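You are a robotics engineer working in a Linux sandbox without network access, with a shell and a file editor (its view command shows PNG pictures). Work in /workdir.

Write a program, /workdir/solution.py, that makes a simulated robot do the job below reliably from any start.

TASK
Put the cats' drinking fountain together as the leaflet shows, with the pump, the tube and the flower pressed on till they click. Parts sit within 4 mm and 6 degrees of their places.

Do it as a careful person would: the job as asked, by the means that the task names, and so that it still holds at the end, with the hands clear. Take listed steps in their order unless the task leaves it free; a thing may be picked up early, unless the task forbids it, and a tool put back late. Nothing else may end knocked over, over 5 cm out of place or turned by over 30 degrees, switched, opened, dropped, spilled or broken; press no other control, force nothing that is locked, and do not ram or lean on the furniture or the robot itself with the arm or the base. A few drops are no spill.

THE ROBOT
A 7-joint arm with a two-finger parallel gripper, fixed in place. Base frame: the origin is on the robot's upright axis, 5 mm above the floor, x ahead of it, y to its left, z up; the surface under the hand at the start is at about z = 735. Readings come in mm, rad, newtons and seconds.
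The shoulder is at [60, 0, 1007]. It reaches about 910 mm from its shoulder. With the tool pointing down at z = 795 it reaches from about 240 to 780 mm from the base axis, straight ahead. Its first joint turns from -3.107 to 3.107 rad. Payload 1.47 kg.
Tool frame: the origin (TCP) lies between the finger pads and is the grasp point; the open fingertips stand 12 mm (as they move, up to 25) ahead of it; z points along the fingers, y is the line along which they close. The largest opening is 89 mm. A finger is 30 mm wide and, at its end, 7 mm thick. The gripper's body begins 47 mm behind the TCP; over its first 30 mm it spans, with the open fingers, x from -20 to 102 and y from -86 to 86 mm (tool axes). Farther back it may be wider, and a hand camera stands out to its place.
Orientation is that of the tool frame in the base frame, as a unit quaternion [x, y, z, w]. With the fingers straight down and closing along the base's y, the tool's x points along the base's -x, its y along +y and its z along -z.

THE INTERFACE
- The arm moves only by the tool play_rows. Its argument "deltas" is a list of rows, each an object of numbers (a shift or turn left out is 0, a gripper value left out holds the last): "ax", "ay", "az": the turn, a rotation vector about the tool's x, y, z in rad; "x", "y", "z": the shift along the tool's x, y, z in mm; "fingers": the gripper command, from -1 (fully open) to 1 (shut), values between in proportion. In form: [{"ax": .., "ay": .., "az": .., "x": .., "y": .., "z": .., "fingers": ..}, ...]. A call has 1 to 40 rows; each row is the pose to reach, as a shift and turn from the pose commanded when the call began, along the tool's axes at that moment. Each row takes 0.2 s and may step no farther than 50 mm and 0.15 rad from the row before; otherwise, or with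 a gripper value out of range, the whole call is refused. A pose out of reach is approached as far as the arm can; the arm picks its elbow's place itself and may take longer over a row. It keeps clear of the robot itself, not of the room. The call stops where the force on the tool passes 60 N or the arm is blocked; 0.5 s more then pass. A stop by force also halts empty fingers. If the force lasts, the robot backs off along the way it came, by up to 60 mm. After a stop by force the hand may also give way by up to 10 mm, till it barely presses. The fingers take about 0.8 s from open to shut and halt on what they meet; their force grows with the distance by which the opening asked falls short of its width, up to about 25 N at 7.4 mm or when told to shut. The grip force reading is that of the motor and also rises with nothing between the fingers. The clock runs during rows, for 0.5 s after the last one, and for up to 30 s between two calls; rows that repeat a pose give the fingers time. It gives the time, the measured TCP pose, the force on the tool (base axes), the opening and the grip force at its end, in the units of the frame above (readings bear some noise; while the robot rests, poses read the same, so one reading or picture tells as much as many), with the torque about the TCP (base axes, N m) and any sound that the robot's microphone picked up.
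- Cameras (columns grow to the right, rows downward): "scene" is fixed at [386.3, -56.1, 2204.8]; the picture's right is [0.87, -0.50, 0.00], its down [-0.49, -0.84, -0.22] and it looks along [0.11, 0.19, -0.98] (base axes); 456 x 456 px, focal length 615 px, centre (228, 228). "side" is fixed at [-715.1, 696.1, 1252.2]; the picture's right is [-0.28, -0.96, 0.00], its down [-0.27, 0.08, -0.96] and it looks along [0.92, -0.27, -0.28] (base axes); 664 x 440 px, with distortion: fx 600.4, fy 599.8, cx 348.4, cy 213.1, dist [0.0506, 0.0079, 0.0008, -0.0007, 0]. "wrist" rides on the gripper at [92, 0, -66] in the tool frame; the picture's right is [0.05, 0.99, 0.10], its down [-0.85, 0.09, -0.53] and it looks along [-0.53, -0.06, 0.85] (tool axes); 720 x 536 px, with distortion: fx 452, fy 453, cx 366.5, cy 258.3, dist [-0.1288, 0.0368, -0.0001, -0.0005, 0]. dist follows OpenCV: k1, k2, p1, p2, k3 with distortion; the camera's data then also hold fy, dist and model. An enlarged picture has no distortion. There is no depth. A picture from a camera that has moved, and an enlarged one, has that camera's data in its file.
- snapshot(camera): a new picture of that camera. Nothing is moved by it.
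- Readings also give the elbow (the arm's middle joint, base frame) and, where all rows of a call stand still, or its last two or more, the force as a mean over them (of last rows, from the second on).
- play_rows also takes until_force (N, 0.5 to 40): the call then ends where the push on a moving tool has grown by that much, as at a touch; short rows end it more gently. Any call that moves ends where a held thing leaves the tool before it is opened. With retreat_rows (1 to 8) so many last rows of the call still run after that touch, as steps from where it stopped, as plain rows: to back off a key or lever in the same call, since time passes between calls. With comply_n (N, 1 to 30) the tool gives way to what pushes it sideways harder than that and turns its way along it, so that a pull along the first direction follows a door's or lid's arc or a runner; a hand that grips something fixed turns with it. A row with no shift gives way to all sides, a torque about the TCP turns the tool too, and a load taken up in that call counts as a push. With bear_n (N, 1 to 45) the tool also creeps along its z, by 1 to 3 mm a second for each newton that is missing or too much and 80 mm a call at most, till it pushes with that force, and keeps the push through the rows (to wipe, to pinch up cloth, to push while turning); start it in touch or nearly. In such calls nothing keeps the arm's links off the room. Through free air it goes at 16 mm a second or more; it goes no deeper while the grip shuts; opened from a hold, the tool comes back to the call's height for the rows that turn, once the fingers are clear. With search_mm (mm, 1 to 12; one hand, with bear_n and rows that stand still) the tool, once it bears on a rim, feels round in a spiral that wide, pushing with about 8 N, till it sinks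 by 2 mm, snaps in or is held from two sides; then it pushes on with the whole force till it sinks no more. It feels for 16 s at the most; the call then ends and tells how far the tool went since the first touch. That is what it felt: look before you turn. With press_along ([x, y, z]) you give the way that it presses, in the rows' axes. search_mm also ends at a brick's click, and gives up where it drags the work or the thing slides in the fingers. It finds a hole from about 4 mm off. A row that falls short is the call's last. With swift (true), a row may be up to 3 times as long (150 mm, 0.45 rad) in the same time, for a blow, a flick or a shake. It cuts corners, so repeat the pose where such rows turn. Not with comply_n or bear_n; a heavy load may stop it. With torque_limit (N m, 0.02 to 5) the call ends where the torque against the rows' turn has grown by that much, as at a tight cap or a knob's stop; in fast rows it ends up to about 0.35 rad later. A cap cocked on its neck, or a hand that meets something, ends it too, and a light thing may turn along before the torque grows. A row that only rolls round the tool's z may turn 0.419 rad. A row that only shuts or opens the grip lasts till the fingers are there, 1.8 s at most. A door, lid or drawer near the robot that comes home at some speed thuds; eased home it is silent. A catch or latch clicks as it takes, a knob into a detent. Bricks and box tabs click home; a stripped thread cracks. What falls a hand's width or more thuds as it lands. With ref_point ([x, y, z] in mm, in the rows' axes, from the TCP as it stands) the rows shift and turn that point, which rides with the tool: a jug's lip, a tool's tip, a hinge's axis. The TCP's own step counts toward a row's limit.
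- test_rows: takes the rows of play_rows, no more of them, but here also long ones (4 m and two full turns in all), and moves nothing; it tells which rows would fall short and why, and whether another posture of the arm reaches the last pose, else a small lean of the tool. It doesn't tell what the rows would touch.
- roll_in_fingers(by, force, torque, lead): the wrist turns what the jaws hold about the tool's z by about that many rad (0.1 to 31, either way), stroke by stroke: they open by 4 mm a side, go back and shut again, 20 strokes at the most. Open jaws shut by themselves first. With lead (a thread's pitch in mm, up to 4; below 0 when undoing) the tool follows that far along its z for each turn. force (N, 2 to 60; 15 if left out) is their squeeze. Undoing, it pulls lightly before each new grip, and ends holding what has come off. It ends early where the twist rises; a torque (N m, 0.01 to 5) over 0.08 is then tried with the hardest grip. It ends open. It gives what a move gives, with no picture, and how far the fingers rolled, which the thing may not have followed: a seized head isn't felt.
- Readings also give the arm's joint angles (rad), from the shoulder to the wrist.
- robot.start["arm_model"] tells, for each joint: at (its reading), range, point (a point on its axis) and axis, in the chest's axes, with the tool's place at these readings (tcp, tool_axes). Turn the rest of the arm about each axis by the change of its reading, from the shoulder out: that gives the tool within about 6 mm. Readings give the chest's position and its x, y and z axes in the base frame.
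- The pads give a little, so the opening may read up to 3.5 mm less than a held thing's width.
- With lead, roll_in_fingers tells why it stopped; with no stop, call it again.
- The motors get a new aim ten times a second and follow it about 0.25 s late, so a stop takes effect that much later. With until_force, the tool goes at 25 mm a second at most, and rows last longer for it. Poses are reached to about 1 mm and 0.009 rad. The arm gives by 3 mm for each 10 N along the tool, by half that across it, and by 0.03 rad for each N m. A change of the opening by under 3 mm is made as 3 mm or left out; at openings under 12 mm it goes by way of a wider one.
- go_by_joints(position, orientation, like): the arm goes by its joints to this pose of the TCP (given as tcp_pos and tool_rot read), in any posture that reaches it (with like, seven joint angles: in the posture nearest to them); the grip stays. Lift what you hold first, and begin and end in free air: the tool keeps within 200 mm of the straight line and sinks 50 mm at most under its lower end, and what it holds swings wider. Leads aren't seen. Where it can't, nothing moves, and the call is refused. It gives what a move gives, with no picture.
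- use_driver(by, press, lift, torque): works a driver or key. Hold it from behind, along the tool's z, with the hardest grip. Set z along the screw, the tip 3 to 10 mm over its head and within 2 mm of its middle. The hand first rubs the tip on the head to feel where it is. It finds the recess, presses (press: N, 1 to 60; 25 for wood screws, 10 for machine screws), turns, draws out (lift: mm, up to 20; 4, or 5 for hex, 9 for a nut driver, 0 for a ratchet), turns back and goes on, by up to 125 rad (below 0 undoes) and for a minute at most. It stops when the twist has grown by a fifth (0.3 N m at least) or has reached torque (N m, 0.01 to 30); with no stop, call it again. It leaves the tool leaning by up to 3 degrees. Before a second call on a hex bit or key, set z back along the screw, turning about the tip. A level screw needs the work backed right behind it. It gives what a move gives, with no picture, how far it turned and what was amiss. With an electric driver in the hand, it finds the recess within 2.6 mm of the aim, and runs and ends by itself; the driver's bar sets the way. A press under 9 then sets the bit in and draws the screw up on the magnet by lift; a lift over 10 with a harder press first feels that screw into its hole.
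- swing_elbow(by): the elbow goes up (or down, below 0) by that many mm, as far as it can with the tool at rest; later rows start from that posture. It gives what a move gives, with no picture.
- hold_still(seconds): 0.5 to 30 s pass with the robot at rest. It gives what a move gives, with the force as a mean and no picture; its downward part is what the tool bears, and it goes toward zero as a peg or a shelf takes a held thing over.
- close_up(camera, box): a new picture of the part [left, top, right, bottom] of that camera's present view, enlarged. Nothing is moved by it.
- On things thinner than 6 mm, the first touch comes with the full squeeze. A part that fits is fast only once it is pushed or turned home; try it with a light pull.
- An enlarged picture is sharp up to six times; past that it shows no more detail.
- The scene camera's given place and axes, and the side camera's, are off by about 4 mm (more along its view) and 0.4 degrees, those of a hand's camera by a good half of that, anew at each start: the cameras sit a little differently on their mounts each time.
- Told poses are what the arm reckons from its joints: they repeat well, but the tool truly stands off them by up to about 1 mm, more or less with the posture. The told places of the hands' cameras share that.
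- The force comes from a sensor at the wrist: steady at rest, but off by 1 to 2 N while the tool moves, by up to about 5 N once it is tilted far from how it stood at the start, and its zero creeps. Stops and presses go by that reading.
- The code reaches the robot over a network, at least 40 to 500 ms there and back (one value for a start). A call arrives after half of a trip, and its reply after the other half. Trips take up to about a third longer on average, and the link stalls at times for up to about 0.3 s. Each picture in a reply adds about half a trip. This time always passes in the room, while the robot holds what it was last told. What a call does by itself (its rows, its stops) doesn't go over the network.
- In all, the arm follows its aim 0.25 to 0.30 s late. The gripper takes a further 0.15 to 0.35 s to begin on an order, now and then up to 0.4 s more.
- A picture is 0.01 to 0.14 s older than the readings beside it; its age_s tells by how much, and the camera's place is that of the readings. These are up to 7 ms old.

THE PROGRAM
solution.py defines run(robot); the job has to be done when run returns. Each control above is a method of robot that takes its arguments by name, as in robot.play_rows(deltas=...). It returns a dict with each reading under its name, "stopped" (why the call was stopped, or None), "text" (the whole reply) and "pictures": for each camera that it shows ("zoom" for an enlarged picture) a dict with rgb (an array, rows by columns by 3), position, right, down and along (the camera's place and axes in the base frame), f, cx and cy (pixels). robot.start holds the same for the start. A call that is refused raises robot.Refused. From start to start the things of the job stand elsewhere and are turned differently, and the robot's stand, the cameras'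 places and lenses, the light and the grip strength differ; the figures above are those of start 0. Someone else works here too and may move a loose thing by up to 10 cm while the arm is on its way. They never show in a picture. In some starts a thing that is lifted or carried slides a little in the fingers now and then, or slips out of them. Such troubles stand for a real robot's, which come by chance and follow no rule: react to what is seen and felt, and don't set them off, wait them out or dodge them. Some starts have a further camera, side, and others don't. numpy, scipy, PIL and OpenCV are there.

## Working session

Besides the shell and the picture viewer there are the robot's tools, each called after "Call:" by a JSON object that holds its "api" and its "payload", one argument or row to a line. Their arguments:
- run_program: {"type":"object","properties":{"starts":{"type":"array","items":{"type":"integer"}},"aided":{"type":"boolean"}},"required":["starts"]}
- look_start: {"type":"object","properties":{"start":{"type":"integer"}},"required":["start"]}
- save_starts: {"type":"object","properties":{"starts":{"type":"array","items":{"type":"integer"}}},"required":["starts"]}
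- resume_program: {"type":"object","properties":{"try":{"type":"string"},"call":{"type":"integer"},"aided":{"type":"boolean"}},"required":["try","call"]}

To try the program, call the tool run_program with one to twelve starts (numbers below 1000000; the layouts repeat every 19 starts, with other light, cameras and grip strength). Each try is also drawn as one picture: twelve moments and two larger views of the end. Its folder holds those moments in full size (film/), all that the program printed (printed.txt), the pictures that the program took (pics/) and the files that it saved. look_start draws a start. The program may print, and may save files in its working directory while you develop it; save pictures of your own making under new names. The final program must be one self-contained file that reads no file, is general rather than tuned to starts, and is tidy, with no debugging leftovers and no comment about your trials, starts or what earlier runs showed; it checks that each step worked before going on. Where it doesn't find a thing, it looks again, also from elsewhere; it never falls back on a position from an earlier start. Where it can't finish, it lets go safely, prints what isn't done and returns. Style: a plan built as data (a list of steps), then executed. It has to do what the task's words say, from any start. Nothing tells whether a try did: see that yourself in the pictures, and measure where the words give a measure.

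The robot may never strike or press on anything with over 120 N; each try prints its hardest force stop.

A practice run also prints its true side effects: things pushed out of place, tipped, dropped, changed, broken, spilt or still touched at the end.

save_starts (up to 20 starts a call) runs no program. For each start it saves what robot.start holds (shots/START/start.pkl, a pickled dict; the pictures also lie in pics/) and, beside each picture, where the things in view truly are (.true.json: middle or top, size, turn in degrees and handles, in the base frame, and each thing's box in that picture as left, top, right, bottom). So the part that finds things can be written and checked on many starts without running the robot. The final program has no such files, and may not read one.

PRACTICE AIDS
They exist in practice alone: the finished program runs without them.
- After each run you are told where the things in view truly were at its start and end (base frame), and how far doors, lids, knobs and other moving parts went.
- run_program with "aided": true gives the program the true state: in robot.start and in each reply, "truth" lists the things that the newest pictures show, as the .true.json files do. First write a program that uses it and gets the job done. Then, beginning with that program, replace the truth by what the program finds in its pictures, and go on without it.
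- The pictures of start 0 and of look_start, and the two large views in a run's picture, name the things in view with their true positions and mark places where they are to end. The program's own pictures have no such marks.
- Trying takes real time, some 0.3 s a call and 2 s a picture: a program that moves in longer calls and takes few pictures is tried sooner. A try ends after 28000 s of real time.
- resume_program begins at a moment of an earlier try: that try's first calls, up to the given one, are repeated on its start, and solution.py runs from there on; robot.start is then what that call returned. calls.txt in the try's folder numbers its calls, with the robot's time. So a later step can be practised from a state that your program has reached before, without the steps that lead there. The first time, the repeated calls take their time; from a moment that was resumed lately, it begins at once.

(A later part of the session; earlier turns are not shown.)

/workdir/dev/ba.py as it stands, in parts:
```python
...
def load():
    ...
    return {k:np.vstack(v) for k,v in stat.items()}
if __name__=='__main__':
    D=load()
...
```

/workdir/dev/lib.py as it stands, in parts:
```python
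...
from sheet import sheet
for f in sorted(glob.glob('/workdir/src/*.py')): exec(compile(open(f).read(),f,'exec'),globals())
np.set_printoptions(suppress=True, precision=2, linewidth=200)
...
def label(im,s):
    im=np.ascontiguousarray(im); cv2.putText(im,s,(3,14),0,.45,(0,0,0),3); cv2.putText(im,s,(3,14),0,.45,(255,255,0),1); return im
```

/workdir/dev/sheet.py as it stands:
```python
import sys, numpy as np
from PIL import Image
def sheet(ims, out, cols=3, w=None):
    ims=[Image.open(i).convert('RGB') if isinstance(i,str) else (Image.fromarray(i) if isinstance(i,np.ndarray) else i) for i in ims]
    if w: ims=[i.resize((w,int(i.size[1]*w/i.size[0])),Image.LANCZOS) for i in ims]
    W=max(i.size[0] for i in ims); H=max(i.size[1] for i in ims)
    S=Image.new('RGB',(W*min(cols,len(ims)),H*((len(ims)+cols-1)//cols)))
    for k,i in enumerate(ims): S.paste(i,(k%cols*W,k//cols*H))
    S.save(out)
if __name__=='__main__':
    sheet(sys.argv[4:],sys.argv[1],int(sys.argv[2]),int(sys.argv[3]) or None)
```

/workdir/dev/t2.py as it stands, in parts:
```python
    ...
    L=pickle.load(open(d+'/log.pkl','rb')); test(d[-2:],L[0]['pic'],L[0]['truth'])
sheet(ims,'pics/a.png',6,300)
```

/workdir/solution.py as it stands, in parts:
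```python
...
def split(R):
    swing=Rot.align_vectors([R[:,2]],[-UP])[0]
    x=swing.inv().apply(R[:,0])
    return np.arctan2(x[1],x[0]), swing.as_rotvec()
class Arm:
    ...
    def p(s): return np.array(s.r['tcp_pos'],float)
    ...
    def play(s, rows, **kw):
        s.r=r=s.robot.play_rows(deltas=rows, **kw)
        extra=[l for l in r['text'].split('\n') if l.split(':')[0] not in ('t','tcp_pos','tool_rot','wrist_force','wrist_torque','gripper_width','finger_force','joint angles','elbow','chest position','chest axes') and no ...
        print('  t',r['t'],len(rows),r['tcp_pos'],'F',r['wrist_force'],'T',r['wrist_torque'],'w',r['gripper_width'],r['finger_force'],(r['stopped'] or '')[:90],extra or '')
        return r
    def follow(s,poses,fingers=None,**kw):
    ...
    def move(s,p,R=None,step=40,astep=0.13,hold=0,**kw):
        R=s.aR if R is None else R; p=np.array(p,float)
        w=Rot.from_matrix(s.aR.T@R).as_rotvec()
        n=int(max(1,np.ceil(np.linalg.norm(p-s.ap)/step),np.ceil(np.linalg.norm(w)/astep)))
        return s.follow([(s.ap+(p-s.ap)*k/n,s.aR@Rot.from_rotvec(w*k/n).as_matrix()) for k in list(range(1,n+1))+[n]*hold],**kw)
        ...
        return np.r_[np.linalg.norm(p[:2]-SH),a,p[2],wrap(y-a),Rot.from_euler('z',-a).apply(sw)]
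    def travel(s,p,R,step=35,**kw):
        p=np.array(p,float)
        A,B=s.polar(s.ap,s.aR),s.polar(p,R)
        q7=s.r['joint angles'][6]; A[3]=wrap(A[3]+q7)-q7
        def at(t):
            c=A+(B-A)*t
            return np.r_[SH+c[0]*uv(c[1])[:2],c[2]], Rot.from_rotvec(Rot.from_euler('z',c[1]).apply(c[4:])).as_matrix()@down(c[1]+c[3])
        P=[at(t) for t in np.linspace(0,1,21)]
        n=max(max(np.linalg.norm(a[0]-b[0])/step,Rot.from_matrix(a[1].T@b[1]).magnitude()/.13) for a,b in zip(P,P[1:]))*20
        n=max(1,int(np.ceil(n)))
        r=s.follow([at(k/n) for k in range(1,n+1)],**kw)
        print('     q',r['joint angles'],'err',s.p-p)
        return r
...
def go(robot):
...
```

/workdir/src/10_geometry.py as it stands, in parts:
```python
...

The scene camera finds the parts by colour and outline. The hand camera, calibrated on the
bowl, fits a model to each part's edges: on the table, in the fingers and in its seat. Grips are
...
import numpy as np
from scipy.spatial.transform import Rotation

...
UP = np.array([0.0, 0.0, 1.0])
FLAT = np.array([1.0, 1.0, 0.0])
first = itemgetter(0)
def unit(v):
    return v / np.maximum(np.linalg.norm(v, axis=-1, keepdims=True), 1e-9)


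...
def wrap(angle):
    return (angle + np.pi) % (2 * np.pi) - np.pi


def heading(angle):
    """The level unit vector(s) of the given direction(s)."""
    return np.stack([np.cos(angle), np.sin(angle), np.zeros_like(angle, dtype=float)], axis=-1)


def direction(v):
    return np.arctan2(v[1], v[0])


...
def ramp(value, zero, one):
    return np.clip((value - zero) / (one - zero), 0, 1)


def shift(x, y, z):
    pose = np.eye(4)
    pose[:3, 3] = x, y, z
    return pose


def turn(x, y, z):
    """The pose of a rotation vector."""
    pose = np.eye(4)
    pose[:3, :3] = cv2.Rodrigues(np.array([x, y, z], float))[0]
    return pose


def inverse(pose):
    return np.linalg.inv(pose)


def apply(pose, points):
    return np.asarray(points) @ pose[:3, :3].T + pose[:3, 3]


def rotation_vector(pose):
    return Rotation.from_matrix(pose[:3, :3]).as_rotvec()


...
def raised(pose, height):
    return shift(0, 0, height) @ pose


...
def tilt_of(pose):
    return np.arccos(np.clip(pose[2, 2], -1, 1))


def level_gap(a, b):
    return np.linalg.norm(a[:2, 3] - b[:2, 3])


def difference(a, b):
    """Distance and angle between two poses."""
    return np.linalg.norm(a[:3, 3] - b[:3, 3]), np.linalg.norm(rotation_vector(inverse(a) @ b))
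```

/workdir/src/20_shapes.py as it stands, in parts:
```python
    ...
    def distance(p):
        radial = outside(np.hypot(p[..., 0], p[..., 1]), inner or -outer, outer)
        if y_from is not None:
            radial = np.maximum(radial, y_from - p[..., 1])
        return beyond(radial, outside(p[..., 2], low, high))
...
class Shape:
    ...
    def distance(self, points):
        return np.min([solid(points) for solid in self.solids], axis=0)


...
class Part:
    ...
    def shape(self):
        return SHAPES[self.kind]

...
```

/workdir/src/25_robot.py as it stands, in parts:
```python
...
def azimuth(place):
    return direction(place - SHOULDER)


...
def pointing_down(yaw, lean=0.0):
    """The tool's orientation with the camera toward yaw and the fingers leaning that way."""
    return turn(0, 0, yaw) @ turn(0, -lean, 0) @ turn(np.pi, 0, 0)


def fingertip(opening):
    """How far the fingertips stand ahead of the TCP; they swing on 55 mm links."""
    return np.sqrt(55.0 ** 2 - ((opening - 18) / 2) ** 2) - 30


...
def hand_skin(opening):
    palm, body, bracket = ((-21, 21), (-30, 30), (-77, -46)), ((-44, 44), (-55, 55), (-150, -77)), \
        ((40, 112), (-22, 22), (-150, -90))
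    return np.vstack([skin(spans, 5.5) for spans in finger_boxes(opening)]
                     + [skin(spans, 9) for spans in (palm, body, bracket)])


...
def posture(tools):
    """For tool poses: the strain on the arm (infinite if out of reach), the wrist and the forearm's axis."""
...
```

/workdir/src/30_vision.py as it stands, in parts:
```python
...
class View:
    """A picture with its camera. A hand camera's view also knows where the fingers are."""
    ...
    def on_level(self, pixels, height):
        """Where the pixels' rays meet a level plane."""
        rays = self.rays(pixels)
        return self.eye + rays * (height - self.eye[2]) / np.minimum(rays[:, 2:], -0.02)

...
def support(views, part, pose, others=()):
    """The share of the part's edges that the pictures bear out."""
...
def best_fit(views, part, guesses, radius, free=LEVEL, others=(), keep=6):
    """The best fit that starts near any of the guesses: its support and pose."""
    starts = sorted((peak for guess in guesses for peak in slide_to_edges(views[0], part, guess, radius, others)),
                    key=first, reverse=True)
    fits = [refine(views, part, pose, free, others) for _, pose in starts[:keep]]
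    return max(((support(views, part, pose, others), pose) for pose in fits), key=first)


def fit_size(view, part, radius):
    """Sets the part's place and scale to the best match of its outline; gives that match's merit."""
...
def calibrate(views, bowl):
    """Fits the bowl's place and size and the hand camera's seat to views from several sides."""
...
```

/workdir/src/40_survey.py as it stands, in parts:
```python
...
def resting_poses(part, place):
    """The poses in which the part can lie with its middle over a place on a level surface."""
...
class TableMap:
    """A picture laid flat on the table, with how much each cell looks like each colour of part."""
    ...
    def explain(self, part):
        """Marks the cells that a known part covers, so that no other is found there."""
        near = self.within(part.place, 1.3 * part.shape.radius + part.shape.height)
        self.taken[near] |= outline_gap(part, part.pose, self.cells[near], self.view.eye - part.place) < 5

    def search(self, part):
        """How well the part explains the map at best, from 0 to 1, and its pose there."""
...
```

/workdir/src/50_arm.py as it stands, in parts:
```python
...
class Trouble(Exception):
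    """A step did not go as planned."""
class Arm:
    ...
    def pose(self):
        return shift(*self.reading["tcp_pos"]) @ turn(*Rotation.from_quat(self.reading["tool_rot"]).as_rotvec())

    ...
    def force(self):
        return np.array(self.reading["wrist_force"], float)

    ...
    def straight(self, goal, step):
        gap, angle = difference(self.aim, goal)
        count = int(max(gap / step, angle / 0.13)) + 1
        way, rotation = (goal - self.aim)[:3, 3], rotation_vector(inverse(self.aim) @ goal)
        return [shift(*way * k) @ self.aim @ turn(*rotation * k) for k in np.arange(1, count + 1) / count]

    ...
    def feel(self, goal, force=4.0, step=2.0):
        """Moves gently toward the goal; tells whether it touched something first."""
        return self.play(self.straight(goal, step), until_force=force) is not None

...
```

```bash
cd /workdir && cat > src/60_cell.py <<'E'
# ---------------------------------------------------------------------------- the work place

ROUGH_TABLE_HEIGHT = 735.0
SURVEY_ORDER = ("bowl", "dish", "basket", "filter", "filter", "flower", "sponge", "pump", "tube")


def cheapest(options, extra_cost, limit=600):
    """Of (cost, option) pairs, the option whose cost plus extra cost is least; None if none will do."""
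    best = np.inf, None
    for cost, option in sorted(options, key=first)[:limit]:
        if cost >= best[0]:
            break
        best = min(best, (cost + extra_cost(option), option), key=first)
    return best[1]


class Workplace:
    """What is known of the table and the parts, and the ways to look at them and move among them."""

    def __init__(self, robot):
        self.robot, self.arm = robot, Arm(robot)
        self.parts = [Part(kind) for kind in SURVEY_ORDER]
        self.bowl = self.parts[0]
        self.table = ROUGH_TABLE_HEIGHT
        self.camera = inverse(self.arm.pose) @ View(robot.start["pictures"]["wrist"]).pose
        self.camera_error, self.scene_error = np.eye(4), np.zeros(3)
        scene = View(robot.start["pictures"]["scene"])
        self.centre = scene.on_level([scene.size / 2], self.table)[0]
        self.load, self.held = None, None   # the part in the fingers, and its pose in the tool frame

    def known(self, *but):
        return [part for part in self.parts if part.pose is not None and part not in (*but, self.load)]

    def on_table(self, place):
        return place * FLAT + self.table * UP

    # -- moving

    def hand(self, opening):
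        return np.vstack([hand_skin(round(opening)), apply(self.camera, CAMERA_SKIN)])

    def crowding(self, tool, opening, parts):
        """The cost of how near the hand comes to the table and the parts; infinite if it touches."""
        points = apply(tool, self.hand(opening))
        _, wrist, forearm = posture(tool)
        joints = np.vstack([apply(tool, np.outer([-175, -215, -HAND_LENGTH], UP)), wrist, wrist - 80 * forearm])
        if points[:, 2].min() < self.table + 1 or joints[:, 2].min() < self.table + 70:
            return np.inf
        cost = 0.0
        for part in parts:
            hull = apply(part.pose, part.hull)
            near = points[np.all((points > hull.min(0) - 14) & (points < hull.max(0) + 14), axis=1)]
            gap = min(part.distance(near).min(initial=14), part.distance(joints).min() - 60)
            if gap < 1.5:
                return np.inf
            cost += 1.5 * ramp(gap, 14, 1.5) ** 3
        return cost

    def aloft(self, tool, load=None, held=None):
        """The tool's pose, raised till the hand and its load pass over all the parts."""
        tops = [apply(part.pose, part.hull)[:, 2].max() for part in self.known(load)]
        points = np.vstack([self.hand(0), self.hand(WIDE_OPEN)] + ([apply(held, load.hull)] if load else []))
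        return raised(tool, max(max(tops + [self.table + 85]) + 18 - apply(tool, points)[:, 2].min(), 0))

    def travel(self, goal, opening=None):
        """Up, over and down to the goal."""
        path = [self.aloft(pose, self.load, self.held) for pose in self.arm.arc(self.arm.aim, goal)]
        if level_gap(self.arm.aim, goal) > 15 or difference(self.arm.aim, goal)[1] > 0.1:
            self.arm.follow(self.arm.straight(path[0], 25))
            self.arm.follow(path[1:], opening)
        if difference(self.arm.aim, goal)[0] > 1:
            self.arm.follow(self.arm.straight(goal, 25), opening)

    # -- looking

    def view(self):
        picture = self.robot.snapshot(camera="wrist")["pictures"]["wrist"]
        return View(picture, self.camera_error, self.arm.pose, self.arm.opening)

    def view_of(self, place, side=0.0, distance=230, lean=0.0):
        """Takes the hand camera to a view of the place; side is its turn away from the far side."""
        options = []
        for turned, leaning, above in product(around(24), (0, 0.25, 0.5, 0.7), (0.08, 0.3)):
            sight = self.camera[:3, :3] @ [0, -np.sin(above), np.cos(above)]
            tool = (shift(*place) @ pointing_down(azimuth(place) + side + turned, leaning)
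                    @ shift(*-self.camera[:3, 3] - distance * sight))
            sight = tool[:3, :3] @ sight
            tool = shift(*sight / sight[2] * (self.aloft(tool) - tool)[2, 3]) @ tool
            options.append((0.5 * posture(tool)[0] + abs(wrap(turned)) + 2 * abs(leaning - lean) + 3 * above, tool))
        tool = cheapest(options, lambda tool: 0)
        if tool is None:
            raise Trouble("the hand camera cannot get near enough")
        self.travel(tool, WIDE_OPEN)
        return self.view()

    def scene_view(self, aside=1.5):
        """Swings the arm out of the scene camera's way and takes its picture."""
        bearing = azimuth(self.centre) - aside
        self.travel(shift(*SHOULDER + 340 * heading(bearing)) @ pointing_down(bearing))
        view = View(self.robot.snapshot(camera="scene")["pictures"]["scene"])
        view.pose = shift(*self.scene_error) @ view.pose
        return view

    def spot(self, view, centre, wanted):
        """Looks for the wanted parts in a view from afar; those that do not show become unknown."""
        table = TableMap(view, self.on_table(centre))
        for part in self.known(*wanted):
            table.explain(part)
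        for part in wanted:
            merit, part.pose = table.search(part)
            if merit < 0.25:
                part.pose = None
                continue
            if part is self.bowl and not part.seated:
                fit_size(view, part, 30)
                self.rescale()
            part.pose = best_fit([view], part, [part.pose], 0.25 * part.shape.radius, keep=1)[1]
            table.explain(part)

    def survey(self):
        """Finds the loose parts: in the scene camera's picture, then from the hand's."""
        loose = [part for part in self.parts if not part.seated]
        self.spot(self.scene_view(), self.centre, loose)
        for aside in (-0.55, 0, 0.55):
            missing = [part for part in loose if part.pose is None]
            if missing:
                centre = self.on_table(SHOULDER + 590 * heading(azimuth(self.centre) + aside))
                self.spot(self.view_of(centre, distance=520, lean=0.5), centre, missing)

    def rescale(self):
        for part in self.parts:
            part.scale = self.bowl.scale

    def locate(self, part):
        """Finds a loose part's exact pose with the hand camera."""
        for _ in range(4):
            if part.pose is None:
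                self.survey()
            if part.pose is None:
                part.misses.clear()
                break
            place = self.on_table(part.place)
            view = self.view_of(part.place, distance=200 + 0.6 * part.shape.radius)
            quality, part.pose = best_fit([view], part, resting_poses(part, place), 22, others=self.known(part))
            if quality > 0.6:
                return
            part.pose = None
            part.misses.append(place)
        raise Trouble(f"the {part.kind} was not found")


E
cat > src/70_handling.py <<'E'
# ---------------------------------------------------------------------------- taking and placing parts

# Per kind: the width between the pads, and the heights at which to take it, the best first.
GRIP_SPOTS = {"pump": (44, (16, 20, 24)), "sponge": (58, (16, 20)), "tube": (18, (66, 58, 44)),
              "basket": (30, (18, 23)), "filter": (28, (19.5, 23)), "dish": (31, (22, 26)),
              "flower": (52, (18, 22))}
TAB_THICKNESS = 12
FINGER_PLAY = 10.0      # how much wider than a part the fingers open


@dataclass
class Grip:
    tool: np.ndarray    # the tool's pose in the part's frame
    width: float

    @property
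    def open_tool(self):
        """As far ahead as the fingertips swing while they close."""
        return self.tool @ shift(0, 0, fingertip(self.width) - fingertip(self.width + FINGER_PLAY))


def grips_of(part):
    """The ways to take the part as it lies, each with a cost."""
    width, heights = GRIP_SPOTS[part.kind]
    axis, aside = part.pose[:3, 2], TAB_Y if part.kind == "filter" else 0
    if abs(axis[2]) > 0.9 or part.kind == "filter":
        frame = part.pose @ turn(np.pi * (axis[2] < 0), 0, 0)
        yaws, leans, pads = around(4 if part.kind == "filter" else 24), (0, 0.22, 0.4, 0.55, 0.7), ((0, 6),)
    else:
        frame = turn(0, 0, direction(axis))
        yaws, leans = around(2), (0, 0.3, -0.3, 0.6, -0.6, 0.8, 0.95, 1.1)
        pads = ((0, 6), (-7, 6), (7, 6), (-8, 3), (8, 3), (-10, 3), (-11, 2))
    for yaw, lean, (rank, height), (offset, bite) in product(yaws, leans, enumerate(heights), pads):
        across = part.kind == "filter" and abs(np.cos(yaw)) > 0.5
        held = part.scale * (TAB_THICKNESS if across else width)
        tool = inverse(part.pose) @ frame @ pointing_down(yaw, lean)
        tool[:3, 3] = part.scale * np.array([0, aside, height])
        cost = abs(lean) + 0.3 * rank + 0.02 * abs(offset) + 0.1 * (6 - bite) + 0.5 * across
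        yield cost, Grip(tool @ shift(-offset, 0, bite - fingertip(held)), held)


class Handler(Workplace):
    """Takes parts, watches them in the fingers and lets them go."""

    def strain(self, part, pose, grip):
        """The cost for the arm to hold the part at the pose and above it."""
        tool = pose @ grip.tool
        if tool[2, 2] > -np.cos(1.15):
            return np.inf
        lift = self.ceiling(part) - apply(pose, part.hull)[:, 2].min()
        return float(posture(np.array([tool, raised(tool, lift)]))[0].mean())

    def fit_cost(self, part, pose, grip, with_own=False):
        around_it = self.known(part) + ([Part(part.kind, pose, part.scale)] if with_own else [])
        return self.crowding(pose @ grip.open_tool, grip.width + FINGER_PLAY, around_it)

    def choose(self, part, goals):
        """The best grip, and the goal to go with it, of (cost, pose) goals; None if there is none."""
        grips = [(cost + self.strain(part, part.pose, grip), grip) for cost, grip in grips_of(part)]
        grips = [(cost + self.fit_cost(part, part.pose, grip, True), grip) for cost, grip in grips if cost < np.inf]
        pairs = [(cost + more + self.strain(part, goal, grip), (grip, goal))
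                 for cost, grip in sorted(grips, key=first)[:80] if cost < np.inf for more, goal in goals]
        return cheapest(pairs, lambda pair: self.fit_cost(part, pair[1], pair[0]))

    def choose_goal(self, goals, width):
        """The best goal for the part as it sits in the fingers now."""
        grip = Grip(inverse(self.held), width)
        return cheapest([(cost + self.strain(self.load, goal, grip)
                          + 0.3 * difference(goal @ grip.tool, self.arm.aim)[1], goal) for cost, goal in goals],
                        lambda goal: self.fit_cost(self.load, goal, grip))

    def take(self, part, grip):
        self.travel(self.aloft(part.pose @ grip.tool), WIDE_OPEN)
        self.confirm(part)
        self.arm.grip(grip.width + FINGER_PLAY)
        if self.arm.feel(raised(part.pose @ grip.tool, 35), step=5):
            self.back_off(part)
        self.confirm(part)
        self.arm.move(raised(part.pose @ grip.tool, 33))
        if self.arm.feel(part.pose @ grip.tool, step=3) and (self.arm.pose - part.pose @ grip.tool)[2, 3] > 2:
            self.back_off(part)
        self.arm.grip(grip.width - (3 if part.kind == "sponge" else 12))
        note("gripped", part.kind, self.arm.opening, grip.width, self.arm.reading["finger_force"])
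        if abs(self.arm.opening - grip.width) > 4.5:
            self.arm.grip(grip.width + FINGER_PLAY)
            self.back_off(part)
        before = part.pose
        quality, part.pose = best_fit([self.view()], part, [part.pose], 3)
        note("at grip", quality, (part.pose - before)[:3, 3])
        self.load, self.held = part, inverse(self.arm.pose) @ part.pose
        self.arm.move(raised(self.arm.aim, 15), step=5)

    def confirm(self, part):
        """Checks that the part still lies under the hand, and corrects its pose."""
        quality, pose = best_fit([self.view()], part, [part.pose], 4, others=self.known(part))
        note("confirm", part.kind, quality, (pose - part.pose)[:3, 3])
        if quality < 0.45:
            self.back_off(part)
        part.pose = pose

    def back_off(self, part):
        self.arm.move(self.aloft(self.arm.aim), step=15)
        raise Trouble(f"the {part.kind} was not where the fingers sought it")

    def check_load(self, view):
        """Follows the part if it has slid in the fingers."""
        expected = view.tool @ self.held
        quality, pose = best_fit([view], self.load, [expected], 6, SPATIAL)
        gap, angle = difference(expected, pose)
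        note("in hand", quality, support([view], self.load, expected), (pose - expected)[:3, 3], rotation_vector(pose @ inverse(expected)))
        if quality < 0.4:
            raise Trouble(f"the {self.load.kind} does not sit in the fingers as it did")
        if gap > 1.2 or angle > 0.03:
            self.held = inverse(view.tool) @ pose
        self.load.pose = view.tool @ self.held

    def let_go(self):
        self.load.pose = self.arm.pose @ self.held
        self.load = None
        self.arm.grip(self.arm.opening + FINGER_PLAY)
        self.arm.move(self.aloft(raised(self.arm.aim, 20)), step=15)


E
cat > src/80_job.py <<'E'
# ---------------------------------------------------------------------------- the job

# Per kind: the height of its seat over the table, how far above that it rests till it is
# pressed, and the part that shows where the seat is.
SEATS = {"pump": (8, 1.4, "bowl"), "sponge": (14, 0, "pump"), "tube": (38, 1.6, "pump"),
         "basket": (46, 0, None), "filter": (50, 0, "basket"), "dish": (72.5, 0, None),
         "flower": (111, 1.4, "tube")}
BOWL_FLOOR = 8.0
FEELING_ROUND = np.vstack([np.zeros((1, 3)), 1.3 * heading(around(6)), 2.6 * heading(around(12))])


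class Fountain(Handler):
    """The steps of the job."""

    def seated(self, kind):
        return [part for part in self.parts if part.kind == kind and part.seated]

    def measure_bowl(self):
        """Finds the table's height by touch, then the parts' size and the hand camera's error."""
        bowl = self.bowl
        self.survey()
        if bowl.pose is None:
            raise Trouble("the bowl was not found")
        from_afar = bowl.pose
        views = [self.view_of(bowl.place, distance=270, lean=0.5)]
        merit = fit_size(views[0], bowl, 35)
        note("bowl", merit, bowl.scale)
        if merit < 0.25:
            raise Trouble("the bowl was not where it seemed to be")
        floor = self.touch_down(apply(bowl.pose, BOWL_FLOOR * bowl.scale * UP), 25)
        self.table = floor - BOWL_FLOOR * bowl.scale
        bowl.pose = touched = shift(*self.on_table(bowl.place))
        fit_size(views[0], bowl, 6)
        views += [self.view_of(bowl.place, side, 250) for side in (-2.0, 0, 2.0)]
        error = calibrate(views, bowl)
        note("calibrated", self.table, bowl.scale, error[:3, 3], [support([view], bowl, bowl.pose) for view in views])
        if min(support([view], bowl, bowl.pose) for view in views) < 0.45 or level_gap(bowl.pose, touched) > 5:
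            raise Trouble("the views of the bowl do not agree")
        self.camera_error, bowl.seated = error, True
        self.rescale()
        scene = self.scene_view()
        self.scene_error = (bowl.pose - best_fit([scene], bowl, [bowl.pose], 35, keep=1)[1])[:3, 3]
        self.survey()

    def touch_down(self, place, doubt):
        """Sets the shut fingertips on the place, whose height is in doubt; gives that height."""
        tips = {lean: np.array([-13.0 * (lean > 0), 0, fingertip(0)]) for lean in (0, 0.25, 0.5)}
        tools = [(2 * lean, shift(*place) @ pointing_down(yaw, lean) @ shift(*-tip))
                 for yaw in around(24) for lean, tip in tips.items()]
        tool = cheapest([(cost + posture(np.array([tool, self.aloft(tool)]))[0].mean(), tool) for cost, tool in tools],
                        lambda tool: 0)
        if tool is None:
            raise Trouble("the bowl is out of reach")
        self.travel(self.aloft(tool), 0)
        self.arm.grip(0)
        if self.arm.feel(raised(tool, doubt), step=5) or not self.arm.feel(raised(tool, -doubt), 3, step=1.5):
            raise Trouble("the fingertips did not touch where they should")
        return place[2] + (self.arm.pose - tool)[2, 3]

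    def seats_for(self, part):
        """The poses in which the part may be seated, each with a cost."""
        height, _, _ = SEATS[part.kind]
        if part.kind == "filter":
            basket = self.seated("basket")[0].pose
            halves = [shift(*self.on_table(basket[:3, 3]) + height * part.scale * UP)
                      @ turn(0, 0, direction(basket[:, 0]) + yaw) for yaw in around(2)]
            return [(0, half) for half in halves
                    if all(half[:3, 1] @ other.pose[:3, 1] < 0 for other in self.seated("filter"))]
        post = (self.seated("tube") or self.seated("pump") or [self.bowl])[0]
        place = self.on_table(apply(post.pose, 2 * post.middle)) + height * part.scale * UP
        return [(np.sin(yaw) ** 2 * (part.kind == "basket"), shift(*place) @ turn(0, 0, azimuth(place) + yaw))
                for yaw in around(24)]

    def put_in(self, kind):
        part = next(part for part in self.parts if part.kind == kind and not part.seated)
        self.locate(part)
        choice = self.choose(part, self.seats_for(part))
        if choice is None:
            raise Trouble(f"no way to take the {kind}")
        grip, seat = choice
        note("grip", kind, grip.tool[:3, 3], "lean", np.pi - tilt_of(part.pose @ grip.tool), np.pi - tilt_of(seat @ grip.tool))
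        self.take(part, grip)
        seat = self.line_up(part, grip.width)
        self.lower_into(part, seat)
        self.let_go()
        self.inspect(part, seat)

    def line_up(self, part, width):
        """Brings the held part over the bowl and checks both; gives the seat."""
        guide = (self.seated(SEATS[part.kind][2]) or [None])[0]
        seat = self.choose_goal(self.seats_for(part), width)
        if seat is None:
            raise Trouble(f"no way to seat the {part.kind}")
        tool = seat @ inverse(self.held)
        aside = -35 * unit((apply(tool, self.camera[:3, 3]) - seat[:3, 3]) * FLAT) * (guide is not None)
        self.travel(self.aloft(shift(*aside) @ tool, part, self.held))
        view = self.view()
        self.check_load(view)
        if guide:
            quality, pose = best_fit([view], guide, [guide.pose], 6, others=self.known(guide) + [part])
            note("guide", guide.kind, quality, (pose - guide.pose)[:3, 3], rotation_vector(pose @ inverse(guide.pose)))
            if quality < 0.45:
                raise Trouble("the bowl is not where it was")
            guide.pose = pose
        seat = self.choose_goal(self.seats_for(part), width)
        if seat is None:
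            raise Trouble(f"no way to seat the {part.kind}")
        return seat

    def lower_into(self, part, seat):
        """Lowers the held part, feeling round for the seat if it lands on an edge."""
        tool = seat @ inverse(self.held)
        self.arm.move(self.aloft(tool, part, self.held))
        for offset in FEELING_ROUND:
            goal = shift(*offset) @ tool
            self.arm.move(raised(goal, (self.arm.aim - goal)[2, 3]))
            touched = self.arm.feel(raised(goal, -4))
            proud = (self.arm.pose - tool)[2, 3]
            note("lowered", part.kind, offset, touched, (self.arm.pose - tool)[:3, 3], self.arm.force, self.arm.clicks)
            if proud < SEATS[part.kind][1] + 2:
                return
            self.arm.move(raised(self.arm.aim, 3))
        raise Trouble(f"the {part.kind} did not sink into its seat")

    def inspect(self, part, seat):
        """Checks from two sides that the part sits in its seat."""
        views = [self.view_of(apply(seat, part.middle), side, 200 + 0.5 * part.shape.radius) for side in (-1.4, 1.4)]
        quality, part.pose = best_fit(views, part, [part.pose], 4, SPATIAL, self.known(part))
        note("inspect", part.kind, quality, (part.pose - seat)[:3, 3], tilt_of(part.pose))
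        if quality < 0.4 or difference(part.pose, seat)[0] > 4 or tilt_of(part.pose) > 0.08:
            raise Trouble(f"the {part.kind} does not sit right")
        part.seated = True

    def press_home(self, kind):
        """Presses on the part's top, harder and harder, till it clicks."""
        part = self.seated(kind)[0]
        if self.arm.clicks > sum(p.clicked for p in self.parts):
            part.clicked = True
            return
        heard = self.arm.clicks
        top = self.touch_down(apply(part.pose, 2 * part.middle), 6)
        note("top", top - self.table - (SEATS[kind][0] + part.shape.height) * part.scale)
        for _ in range(16):
            if self.arm.clicks > heard or self.arm.force[2] > 46:
                break
            self.arm.play([raised(self.arm.aim, -1.5)] * 2)
            note("  press", self.arm.force, self.arm.pose[2, 3], self.arm.aim[2, 3])
        self.arm.move(self.aloft(self.arm.aim), step=10)
        if self.arm.clicks == heard:
            raise Trouble(f"the {kind} did not click")
        part.clicked = True
        self.inspect(part, raised(part.pose, -SEATS[kind][1]))


@dataclass
class Step:
    goal: str
    action: str
    arguments: tuple = ()


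PLAN = [
    Step("find the parts and measure the bowl", "measure_bowl"),
    Step("set the pump in the bowl", "put_in", ("pump",)),
    Step("press the pump till it clicks", "press_home", ("pump",)),
    Step("slip the sponge over the pump", "put_in", ("sponge",)),
    Step("set the tube on the pump", "put_in", ("tube",)),
    Step("press the tube till it clicks", "press_home", ("tube",)),
    Step("lower the basket over the tube", "put_in", ("basket",)),
    Step("lay the first filter in the basket", "put_in", ("filter",)),
    Step("lay the second filter in the basket", "put_in", ("filter",)),
    Step("lower the dish over the tube", "put_in", ("dish",)),
    Step("set the flower on the tube", "put_in", ("flower",)),
    Step("press the flower till it clicks", "press_home", ("flower",)),
]
ATTEMPTS = 2


def run(robot):
    fountain = Fountain(robot)
    for step in PLAN:
        for _ in range(ATTEMPTS):
            try:
                getattr(fountain, step.action)(*step.arguments)
                print("done:", step.goal)
                break
            except Trouble as trouble:
                print("trouble:", trouble)
                if fountain.load:
                    robot.hold_still(seconds=2)
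                    fountain.view()
                    robot.snapshot(camera="scene")
                    return
        else:
            return
E
python3 - <<'E'
s=open('/workdir/src/60_cell.py').read()
a=s.index("    def aloft("); b=s.index("    def travel(")
s=s[:a]+'''    def ceiling(self, *but):
        """A height that passes over all the parts."""
        return max([apply(part.pose, part.hull)[:, 2].max() for part in self.known(*but)] + [self.table + 85]) + 18

    def aloft(self, tool, load=None, held=None):
        """The tool's pose, raised till the hand and its load are above the ceiling."""
        points = np.vstack([self.outline, apply(held, load.hull)]) if load else self.outline
        return raised(tool, max(self.ceiling(load) - apply(tool, points)[:, 2].min(), 0))

'''+s[b:]
s=s.replace('''        self.camera_error, self.scene_error''','''        points = np.vstack([self.hand(0), self.hand(50), self.hand(WIDE_OPEN)])
        self.outline = points[ConvexHull(points).vertices]      # encloses the hand at any opening
        self.camera_error, self.scene_error''')
open('/workdir/src/60_cell.py','w').write(s)
s=open('/workdir/src/10_geometry.py').read()
s=s.replace("from scipy.spatial.transform","from scipy.spatial import ConvexHull\nfrom scipy.spatial.transform")
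open('/workdir/src/10_geometry.py','w').write(s)
E
cat > dev/tail.py <<'E'


# ---- development wrapper
import pickle, time, traceback
np.set_printoptions(suppress=True, precision=3, linewidth=200)
def note(*a):
    print("   ", *[round(float(x), 2) if isinstance(x, (float, np.floating)) else np.round(x, 2 if np.abs(x).max() > .2 else 3) if isinstance(x, (np.ndarray, list)) else x for x in a])
class _Spy:
    def __init__(s, robot):
        s._r = robot; s.start = robot.start; s.Refused = robot.Refused; s.log = []; s.last = robot.start; s.n = 0; s.seen = {}
    def __getattr__(s, name):
        f = getattr(s._r, name)
        def call(**kw):
            r = f(**kw); s.n += 1
            if 'tcp_pos' in r: s.last = r
            if r.get('heard'): print('    #%d t%.1f HEARD' % (s.n, r['t']), r['heard'])
            if r.get('stopped') and 'as much as was asked' not in r['stopped']: print('    #%d t%.1f STOP' % (s.n, r['t']), r['stopped'], r['tcp_pos'], r['gripper_width'])
            for cam, pic in (r.get('pictures') or {}).items():
                s.log.append(dict(n=s.n, cam=cam, pic={k: v for k, v in pic.items() if k != 'rgb'}, png=cv2.imencode('.jpg', pic['rgb'], [1, 97])[1], reading={k: v for k, v in s.last.items() if k not in ('pictures', 'text')}, truth=r.get('truth')))
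                print('    #%d t%.1f pic %s' % (s.n, s.last['t'], cam))
            return r
        return call
_run = run
def run(robot):
    spy = _Spy(robot); t = time.process_time()
    try: _run(spy)
    except Exception: print(traceback.format_exc())
    print('END t', spy.last['t'], 'calls', spy.n, 'cpu', round(time.process_time() - t))
    pickle.dump(spy.log, open('log.pkl', 'wb'))
E
cat > dev/build.py <<'E'
import glob,sys,re
s=''.join(open(f).read() for f in sorted(glob.glob('/workdir/src/*.py')))
if 'final' in sys.argv: s=re.sub(r'(?m)^ *note\(.*\n','',s)
else: s+=open('/workdir/dev/tail.py').read()
open('/workdir/solution.py','w').write(s); compile(s,'solution.py','exec'); print(len(s.split('\n')),'lines')
E
python3 dev/build.py; df -h . | tail -1
```

```text
1250 lines
/dev/vda        252G  2.3G   79G   3% /
```

Call:
{"api": "run_program", "payload": {
  "starts": [12,1],
  "aided": true
}}

```text
start 12: the program ran to its end; ended at 544 s after 301 calls; force stops 0; side effects: none; picture: runs/010_start12/film.png
truly, at the start (base frame, mm): fountain bowl middle [607.0, 156.0, 769.0], turned -53.0 degrees; sponge sleeve middle [448.0, 142.0, 742.0], turned 59.0 degrees; filter basket middle [345.0, 494.0, 744.0], turned 28.0 degrees; charcoal filter middle [297.0, 292.0, 743.0], turned 119.0 degrees; charcoal filter middle [705.0, -142.0, 743.0], turned -58.0 degrees; drinking dish middle [818.0, 19.0, 746.0], turned 16.0 degrees; fountain pump middle [384.0, 183.0, 752.0], turned -119.0 degrees; riser tube middle [427.0, 266.0, 741.0], turned 109.0 degrees; flower spout middle [542.0, -3.0, 744.0], turned -61.0 degrees
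truly, at the end (base frame, mm): fountain bowl middle [608.0, 158.0, 769.0], turned -53.0 degrees; sponge sleeve middle [607.0, 158.0, 756.0], turned 56.0 degrees; filter basket middle [607.0, 158.0, 791.0], turned 17.0 degrees; charcoal filter middle [619.0, 118.0, 794.0], turned -163.0 degrees; charcoal filter middle [594.0, 200.0, 794.0], turned 17.0 degrees; drinking dish middle [607.0, 157.0, 819.0], turned 2.0 degrees; fountain pump middle [608.0, 158.0, 760.0], turned -118.0 degrees; riser tube middle [608.0, 158.0, 811.0], turned -74.0 degrees; flower spout middle [608.0, 158.0, 856.0], turned -59.0 degrees; leaflet middle [828.0, 385.0, 858.0], turned -32.0 degrees
    lowered filter [0. 0. 0.] True [ 0.54  0.54 -0.74] [ 0.  -0.7  0.8] 2
    #198 t358.6 pic wrist
    #201 t365.0 pic wrist
    inspect filter 0.74 [0.75 0.85 1.49] 0.02
done: lay the first filter in the basket
    #204 t370.1 pic wrist
    grip filter [-0.   47.05 41.75] lean 0.0 0.0
    #207 t373.6 pic wrist
    confirm filter 0.94 [-0.009 -0.13   0.   ]
    #210 t380.1 pic wrist
    confirm filter 0.93 [-0.014  0.114  0.   ]
    gripped filter 28.0 27.97 27.7
    #214 t385.7 pic wrist
    at grip 0.74 [ 0.079 -0.186  0.   ]
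    #218 t392.2 pic wrist
    in hand 0.86 0.61 [-0.47 -0.27 -0.9 ] [ 0.008 -0.006  0.039]
    guide basket 0.58 [-3.01  1.11  0.  ] [-0.    -0.     0.018]
    lowered filter [0. 0. 0.] True [ 0.51 -0.34 -0.16] [ 2.2 -1.4  0.7] 2
    #227 t415.4 pic wrist
    #230 t421.6 pic wrist
    inspect filter 0.72 [ 0.93 -0.19  2.54] 0.01
done: lay the second filter in the basket
    #233 t426.6 pic wrist
    grip dish [-7.    1.88 43.12] lean 0.4 0.4
    #236 t430.7 pic wrist
    confirm dish 0.93 [0.145 0.038 0.   ]
    #239 t438.2 pic wrist
    confirm dish 0.88 [0.035 0.172 0.   ]
    gripped dish 32.0 30.97 27.6
    #243 t444.0 pic wrist
    at grip 0.67 [-0.73  0.35  0.  ]
    #247 t450.3 pic wrist
    in hand 0.91 0.63 [ 0.37  0.13 -0.83] [ 0.     0.    -0.001]
    lowered dish [0. 0. 0.] True [ 0.58  0.34 -0.02] [0.2 0.5 0. ] 2
    #255 t466.4 pic wrist
    #258 t472.6 pic wrist
    inspect dish 0.92 [ 1.01  0.22 -0.13] 0.0
done: lower the dish over the tube
    #261 t477.8 pic wrist
    grip flower [ 0.  -0.  34.3] lean 0.0 0.0
    #264 t483.5 pic wrist
    confirm flower 0.91 [-0.45 -0.13  0.  ]
    #267 t489.8 pic wrist
    confirm flower 0.69 [ 0.26 -0.31  0.  ]
    gripped flower 51.5 51.94 27.9
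    #271 t495.3 pic wrist
    at grip 0.77 [-0.47  0.29  0.  ]
    #275 t502.0 pic wrist
    in hand 0.79 0.71 [-0.3   0.53 -0.32] [ 0.028  0.005 -0.001]
    guide tube 0.82 [1.4  1.12 0.  ] [ 0.     0.    -0.002]
    lowered flower [0. 0. 0.] True [0.51 0.15 2.82] [ 0.1 -0.2  0.7] 2
    #283 t513.5 pic wrist
    #286 t519.8 pic wrist
    inspect flower 0.94 [ 0.12 -0.33  2.18] 0.01
done: set the flower on the tube
    top 2.37
      press [0.4 0.  3.9] 895.2 894.23
      press [0.4 0.2 5.4] 895.1 893.32
    #294 t532.2 HEARD snap
      press [ 0.4 -0.3  5.3] 894.3 892.44
    #298 t537.3 pic wrist
    #301 t543.5 pic wrist
    inspect flower 0.94 [-0.15  0.5  -0.12] 0.01
done: press the flower till it clicks
END t 543.5 calls 301 cpu 38

start 1: the program ran to its end; ended at 92 s after 40 calls; force stops 0; side effects: none; picture: runs/010_start1/film.png
truly, at the start (base frame, mm): fountain bowl middle [546.0, 295.0, 788.0], turned -58.0 degrees; sponge sleeve middle [461.0, 134.0, 759.0], turned 166.0 degrees; filter basket middle [796.0, 78.0, 761.0], turned -45.0 degrees; charcoal filter middle [285.0, 343.0, 760.0], turned 136.0 degrees; charcoal filter middle [659.0, -50.0, 760.0], turned -43.0 degrees; drinking dish middle [366.0, 626.0, 763.0], turned 28.0 degrees; fountain pump middle [564.0, 111.0, 770.0], turned -76.0 degrees; riser tube middle [361.0, 252.0, 758.0], turned 40.0 degrees; flower spout middle [291.0, 496.0, 761.0], turned 46.0 degrees
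truly, at the end (base frame, mm): fountain bowl middle [546.0, 295.0, 788.0], turned -58.0 degrees; sponge sleeve middle [461.0, 134.0, 759.0], turned 166.0 degrees; filter basket middle [796.0, 78.0, 761.0], turned -45.0 degrees; charcoal filter middle [285.0, 343.0, 760.0], turned 136.0 degrees; charcoal filter middle [659.0, -50.0, 760.0], turned -43.0 degrees; drinking dish middle [366.0, 626.0, 763.0], turned 28.0 degrees; fountain pump middle [564.0, 111.0, 770.0], turned -76.0 degrees; riser tube middle [361.0, 252.0, 758.0], turned 40.0 degrees; flower spout middle [291.0, 496.0, 761.0], turned 46.0 degrees; leaflet middle [809.0, 492.0, 889.0], turned -41.0 degrees
    #3 t5.0 pic scene
    #6 t16.5 pic wrist
    bowl 0.77 1.11
    #14 t33.5 pic wrist
    #17 t38.6 pic wrist
    #20 t44.0 pic wrist
    calibrated 745.66 1.07 [-1.42 -1.2   0.92] [0.87 0.26 0.87 0.26]
trouble: the views of the bowl do not agree
    #23 t51.5 pic scene
    #26 t62.9 pic wrist
    bowl 0.83 1.07
    #34 t81.2 pic wrist
    #37 t86.3 pic wrist
    #40 t91.5 pic wrist
    calibrated 746.22 1.06 [-0.84 -0.39  0.98] [0.92 0.28 0.83 0.23]
trouble: the views of the bowl do not agree
END t 91.5 calls 40 cpu 12
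```

```bash
cd /workdir && ls runs/010_start12 && du -sh runs/010_start12 && grep -v "pic " runs/010_start12/printed.txt | head -75; cat > dev/pics.py <<'E'
from lib import *
def load(run):
    L=pickle.load(open(f'/workdir/runs/{run}/log.pkl','rb'))
    for l in L: l['pic']['rgb']=cv2.imdecode(l['png'],1)
    return {l['n']:l for l in L}
def view(l,err=np.eye(4)):
    r=l['reading']; T=shift(*r['tcp_pos'])@turn(*Rotation.from_quat(r['tool_rot']).as_rotvec())
    return View(l['pic'],l.get('err',err),T,r['gripper_width']) if l['cam']=='wrist' else View(l['pic'])
if __name__=='__main__':
    ims=[]
    for a in sys.argv[2:]:
        run,ns=a.split(':'); L=load(run.replace('/','_start'))
        for n in ns.split(','):
            n=int(n); n=sorted(L)[n] if n<0 else n
            ims.append(label(L[n]['pic']['rgb'],f'{run} {n}'))
    w=int(sys.argv[1]); sheet([cv2.resize(i,(int(i.shape[1]*w*.744/i.shape[0]),int(w*.744)),interpolation=cv2.INTER_AREA) for i in ims],'pics/a.png',max(1,1900//w))
E
python3 dev/pics.py 400 010/1:6,14,17,20
```

```text
calls.txt
film
film.png
log.pkl
pics
printed.txt
solution.py
38M	runs/010_start12
    bowl 0.82 0.99
    calibrated 730.92 1.0 [0.39 1.99 0.7 ] [0.96 0.92 0.77 0.83]
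done: find the parts and measure the bowl
    grip pump [-0.    0.   37.43] lean 0.0 0.0
    confirm pump 0.83 [-0.22 -0.14  0.  ]
    confirm pump 0.87 [0.64 0.24 0.  ]
    gripped pump 44.0 43.95 27.3
    at grip 0.73 [0.49 0.21 0.  ]
    in hand 0.91 0.37 [-0.81 -1.74 -1.57] [-0.008  0.005  0.   ]
    guide bowl 0.85 [-0.11 -0.21  0.  ] [ 0.     0.    -0.001]
    #45 t97.5 HEARD snap
    lowered pump [0. 0. 0.] True [ 0.5  -0.28 -0.87] [ 0.2 -1.6 -1.1] 1
    inspect pump 0.86 [0.03 0.7  0.25] 0.0
done: set the pump in the bowl
done: press the pump till it clicks
    grip sponge [ 0.    0.   31.23] lean 0.0 0.0
    confirm sponge 0.95 [-0.16 -0.26  0.  ]
    confirm sponge 0.92 [0.41 0.17 0.  ]
    gripped sponge 55.7 57.94 1.7
    at grip 0.43 [ 1.27 -0.77  0.  ]
    in hand 0.76 0.45 [-3.1   0.61 -2.59] [ 0.007  0.    -0.   ]
    guide pump 0.84 [-0.34 -0.08  0.  ] [0.    0.    0.011]
    lowered sponge [0. 0. 0.] True [ 0.14  0.01 16.81] [ 0.4 -0.4  0.2] 1
    lowered sponge [1.3 0.  0. ] True [ 2.04 -0.09 16.41] [-0.3 -0.1 -0.1] 1
    lowered sponge [0.65 1.13 0.  ] True [ 0.34  1.21 17.51] [ 0.2 -0.5 -0.2] 1
    lowered sponge [-0.65  1.13  0.  ] True [-1.16  0.61  3.41] [-0.3 -0.7  0.2] 1
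    lowered sponge [-1.3  0.   0. ] True [-0.96  0.21  0.61] [ 0.4 -0.9  0.3] 1
    inspect sponge 0.96 [-0.22  0.27  0.53] 0.01
done: slip the sponge over the pump
    grip tube [-22.91   0.    70.72] lean 0.6 1.02
    confirm tube 0.88 [ 0.48 -0.81  0.  ]
    confirm tube 0.78 [-0.41  0.71  0.  ]
    gripped tube 17.9 17.98 28.3
    at grip 0.89 [ 0.13  -0.042  0.   ]
    in hand 0.92 0.71 [-0.18 -0.5   0.33] [ 0.002  0.003 -0.   ]
    guide pump 0.88 [0.36 0.86 0.  ] [ 0.    -0.     0.003]
    lowered tube [0. 0. 0.] True [ 0.34 -0.24  1.32] [ 0.9 -0.3  0.9] 1
    inspect tube 0.93 [ 0.17 -0.65  2.43] 0.0
done: set the tube on the pump
    top 2.05
      press [ 0.5 -0.6  2.4] 880.1 878.98
      press [ 0.6 -0.4  5.7] 880.0 878.11
      press [-0.2 -1.   7.2] 880.0 880.0
      press [-0.3 -0.9 10. ] 880.0 878.88
      press [-0.6 -1.3 11.6] 880.0 878.03
      press [-0.9 -1.4 14.5] 880.1 880.1
      press [-1.  -1.2 16.1] 880.0 878.95
      press [-0.9 -1.4 18.6] 879.8 878.04
      press [-0.9 -1.3 20.2] 879.8 879.8
    #136 t244.6 HEARD snap
      press [-6.  -4.4 23.9] 879.2 878.52
trouble: a move was stopped: the arm fell short
done: press the tube till it clicks
    grip basket [-0.    0.   41.65] lean 0.0 0.0
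    confirm basket 0.93 [-0.18 -0.44  0.  ]
    confirm basket 0.63 [-0.23  0.34  0.  ]
    gripped basket 29.1 29.97 28.3
    at grip 0.58 [-0.23 -0.09  0.  ]
    in hand 0.89 0.36 [ 0.4  -1.29 -1.68] [-0.001 -0.004 -0.   ]
    lowered basket [0. 0. 0.] True [-0.12 -0.36  4.67] [ 0.4 -1.2 -1.5] 2
    lowered basket [1.3 0.  0. ] True [ 0.88 -0.06  5.47] [-0.7 -1.2 -0.6] 2
    lowered basket [0.65 1.13 0.  ] True [1.18 0.84 1.47] [-0.8 -1.5 -0.6] 2
    inspect basket 0.8 [1.44 2.1  0.42] 0.0
done: lower the basket over the tube
    grip filter [ 0.   47.05 41.75] lean 0.0 0.0
    confirm filter 0.96 [-0.189  0.079  0.   ]
    confirm filter 0.68 [ 0.102 -0.06   0.   ]
    gripped filter 28.0 27.97 27.3
    at grip 0.62 [ 1.08 -1.63  0.  ]
    in hand 0.91 0.34 [-1.53 -1.76 -1.57] [ 0.007 -0.006  0.   ]
    guide basket 0.78 [ 0.23 -0.83  0.  ] [-0.     0.     0.001]
    lowered filter [0. 0. 0.] True [ 0.54  0.54 -0.74] [ 0.  -0.7  0.8] 2
    inspect filter 0.74 [0.75 0.85 1.49] 0.02
done: lay the first filter in the basket
    grip filter [-0.   47.05 41.75] lean 0.0 0.0
```

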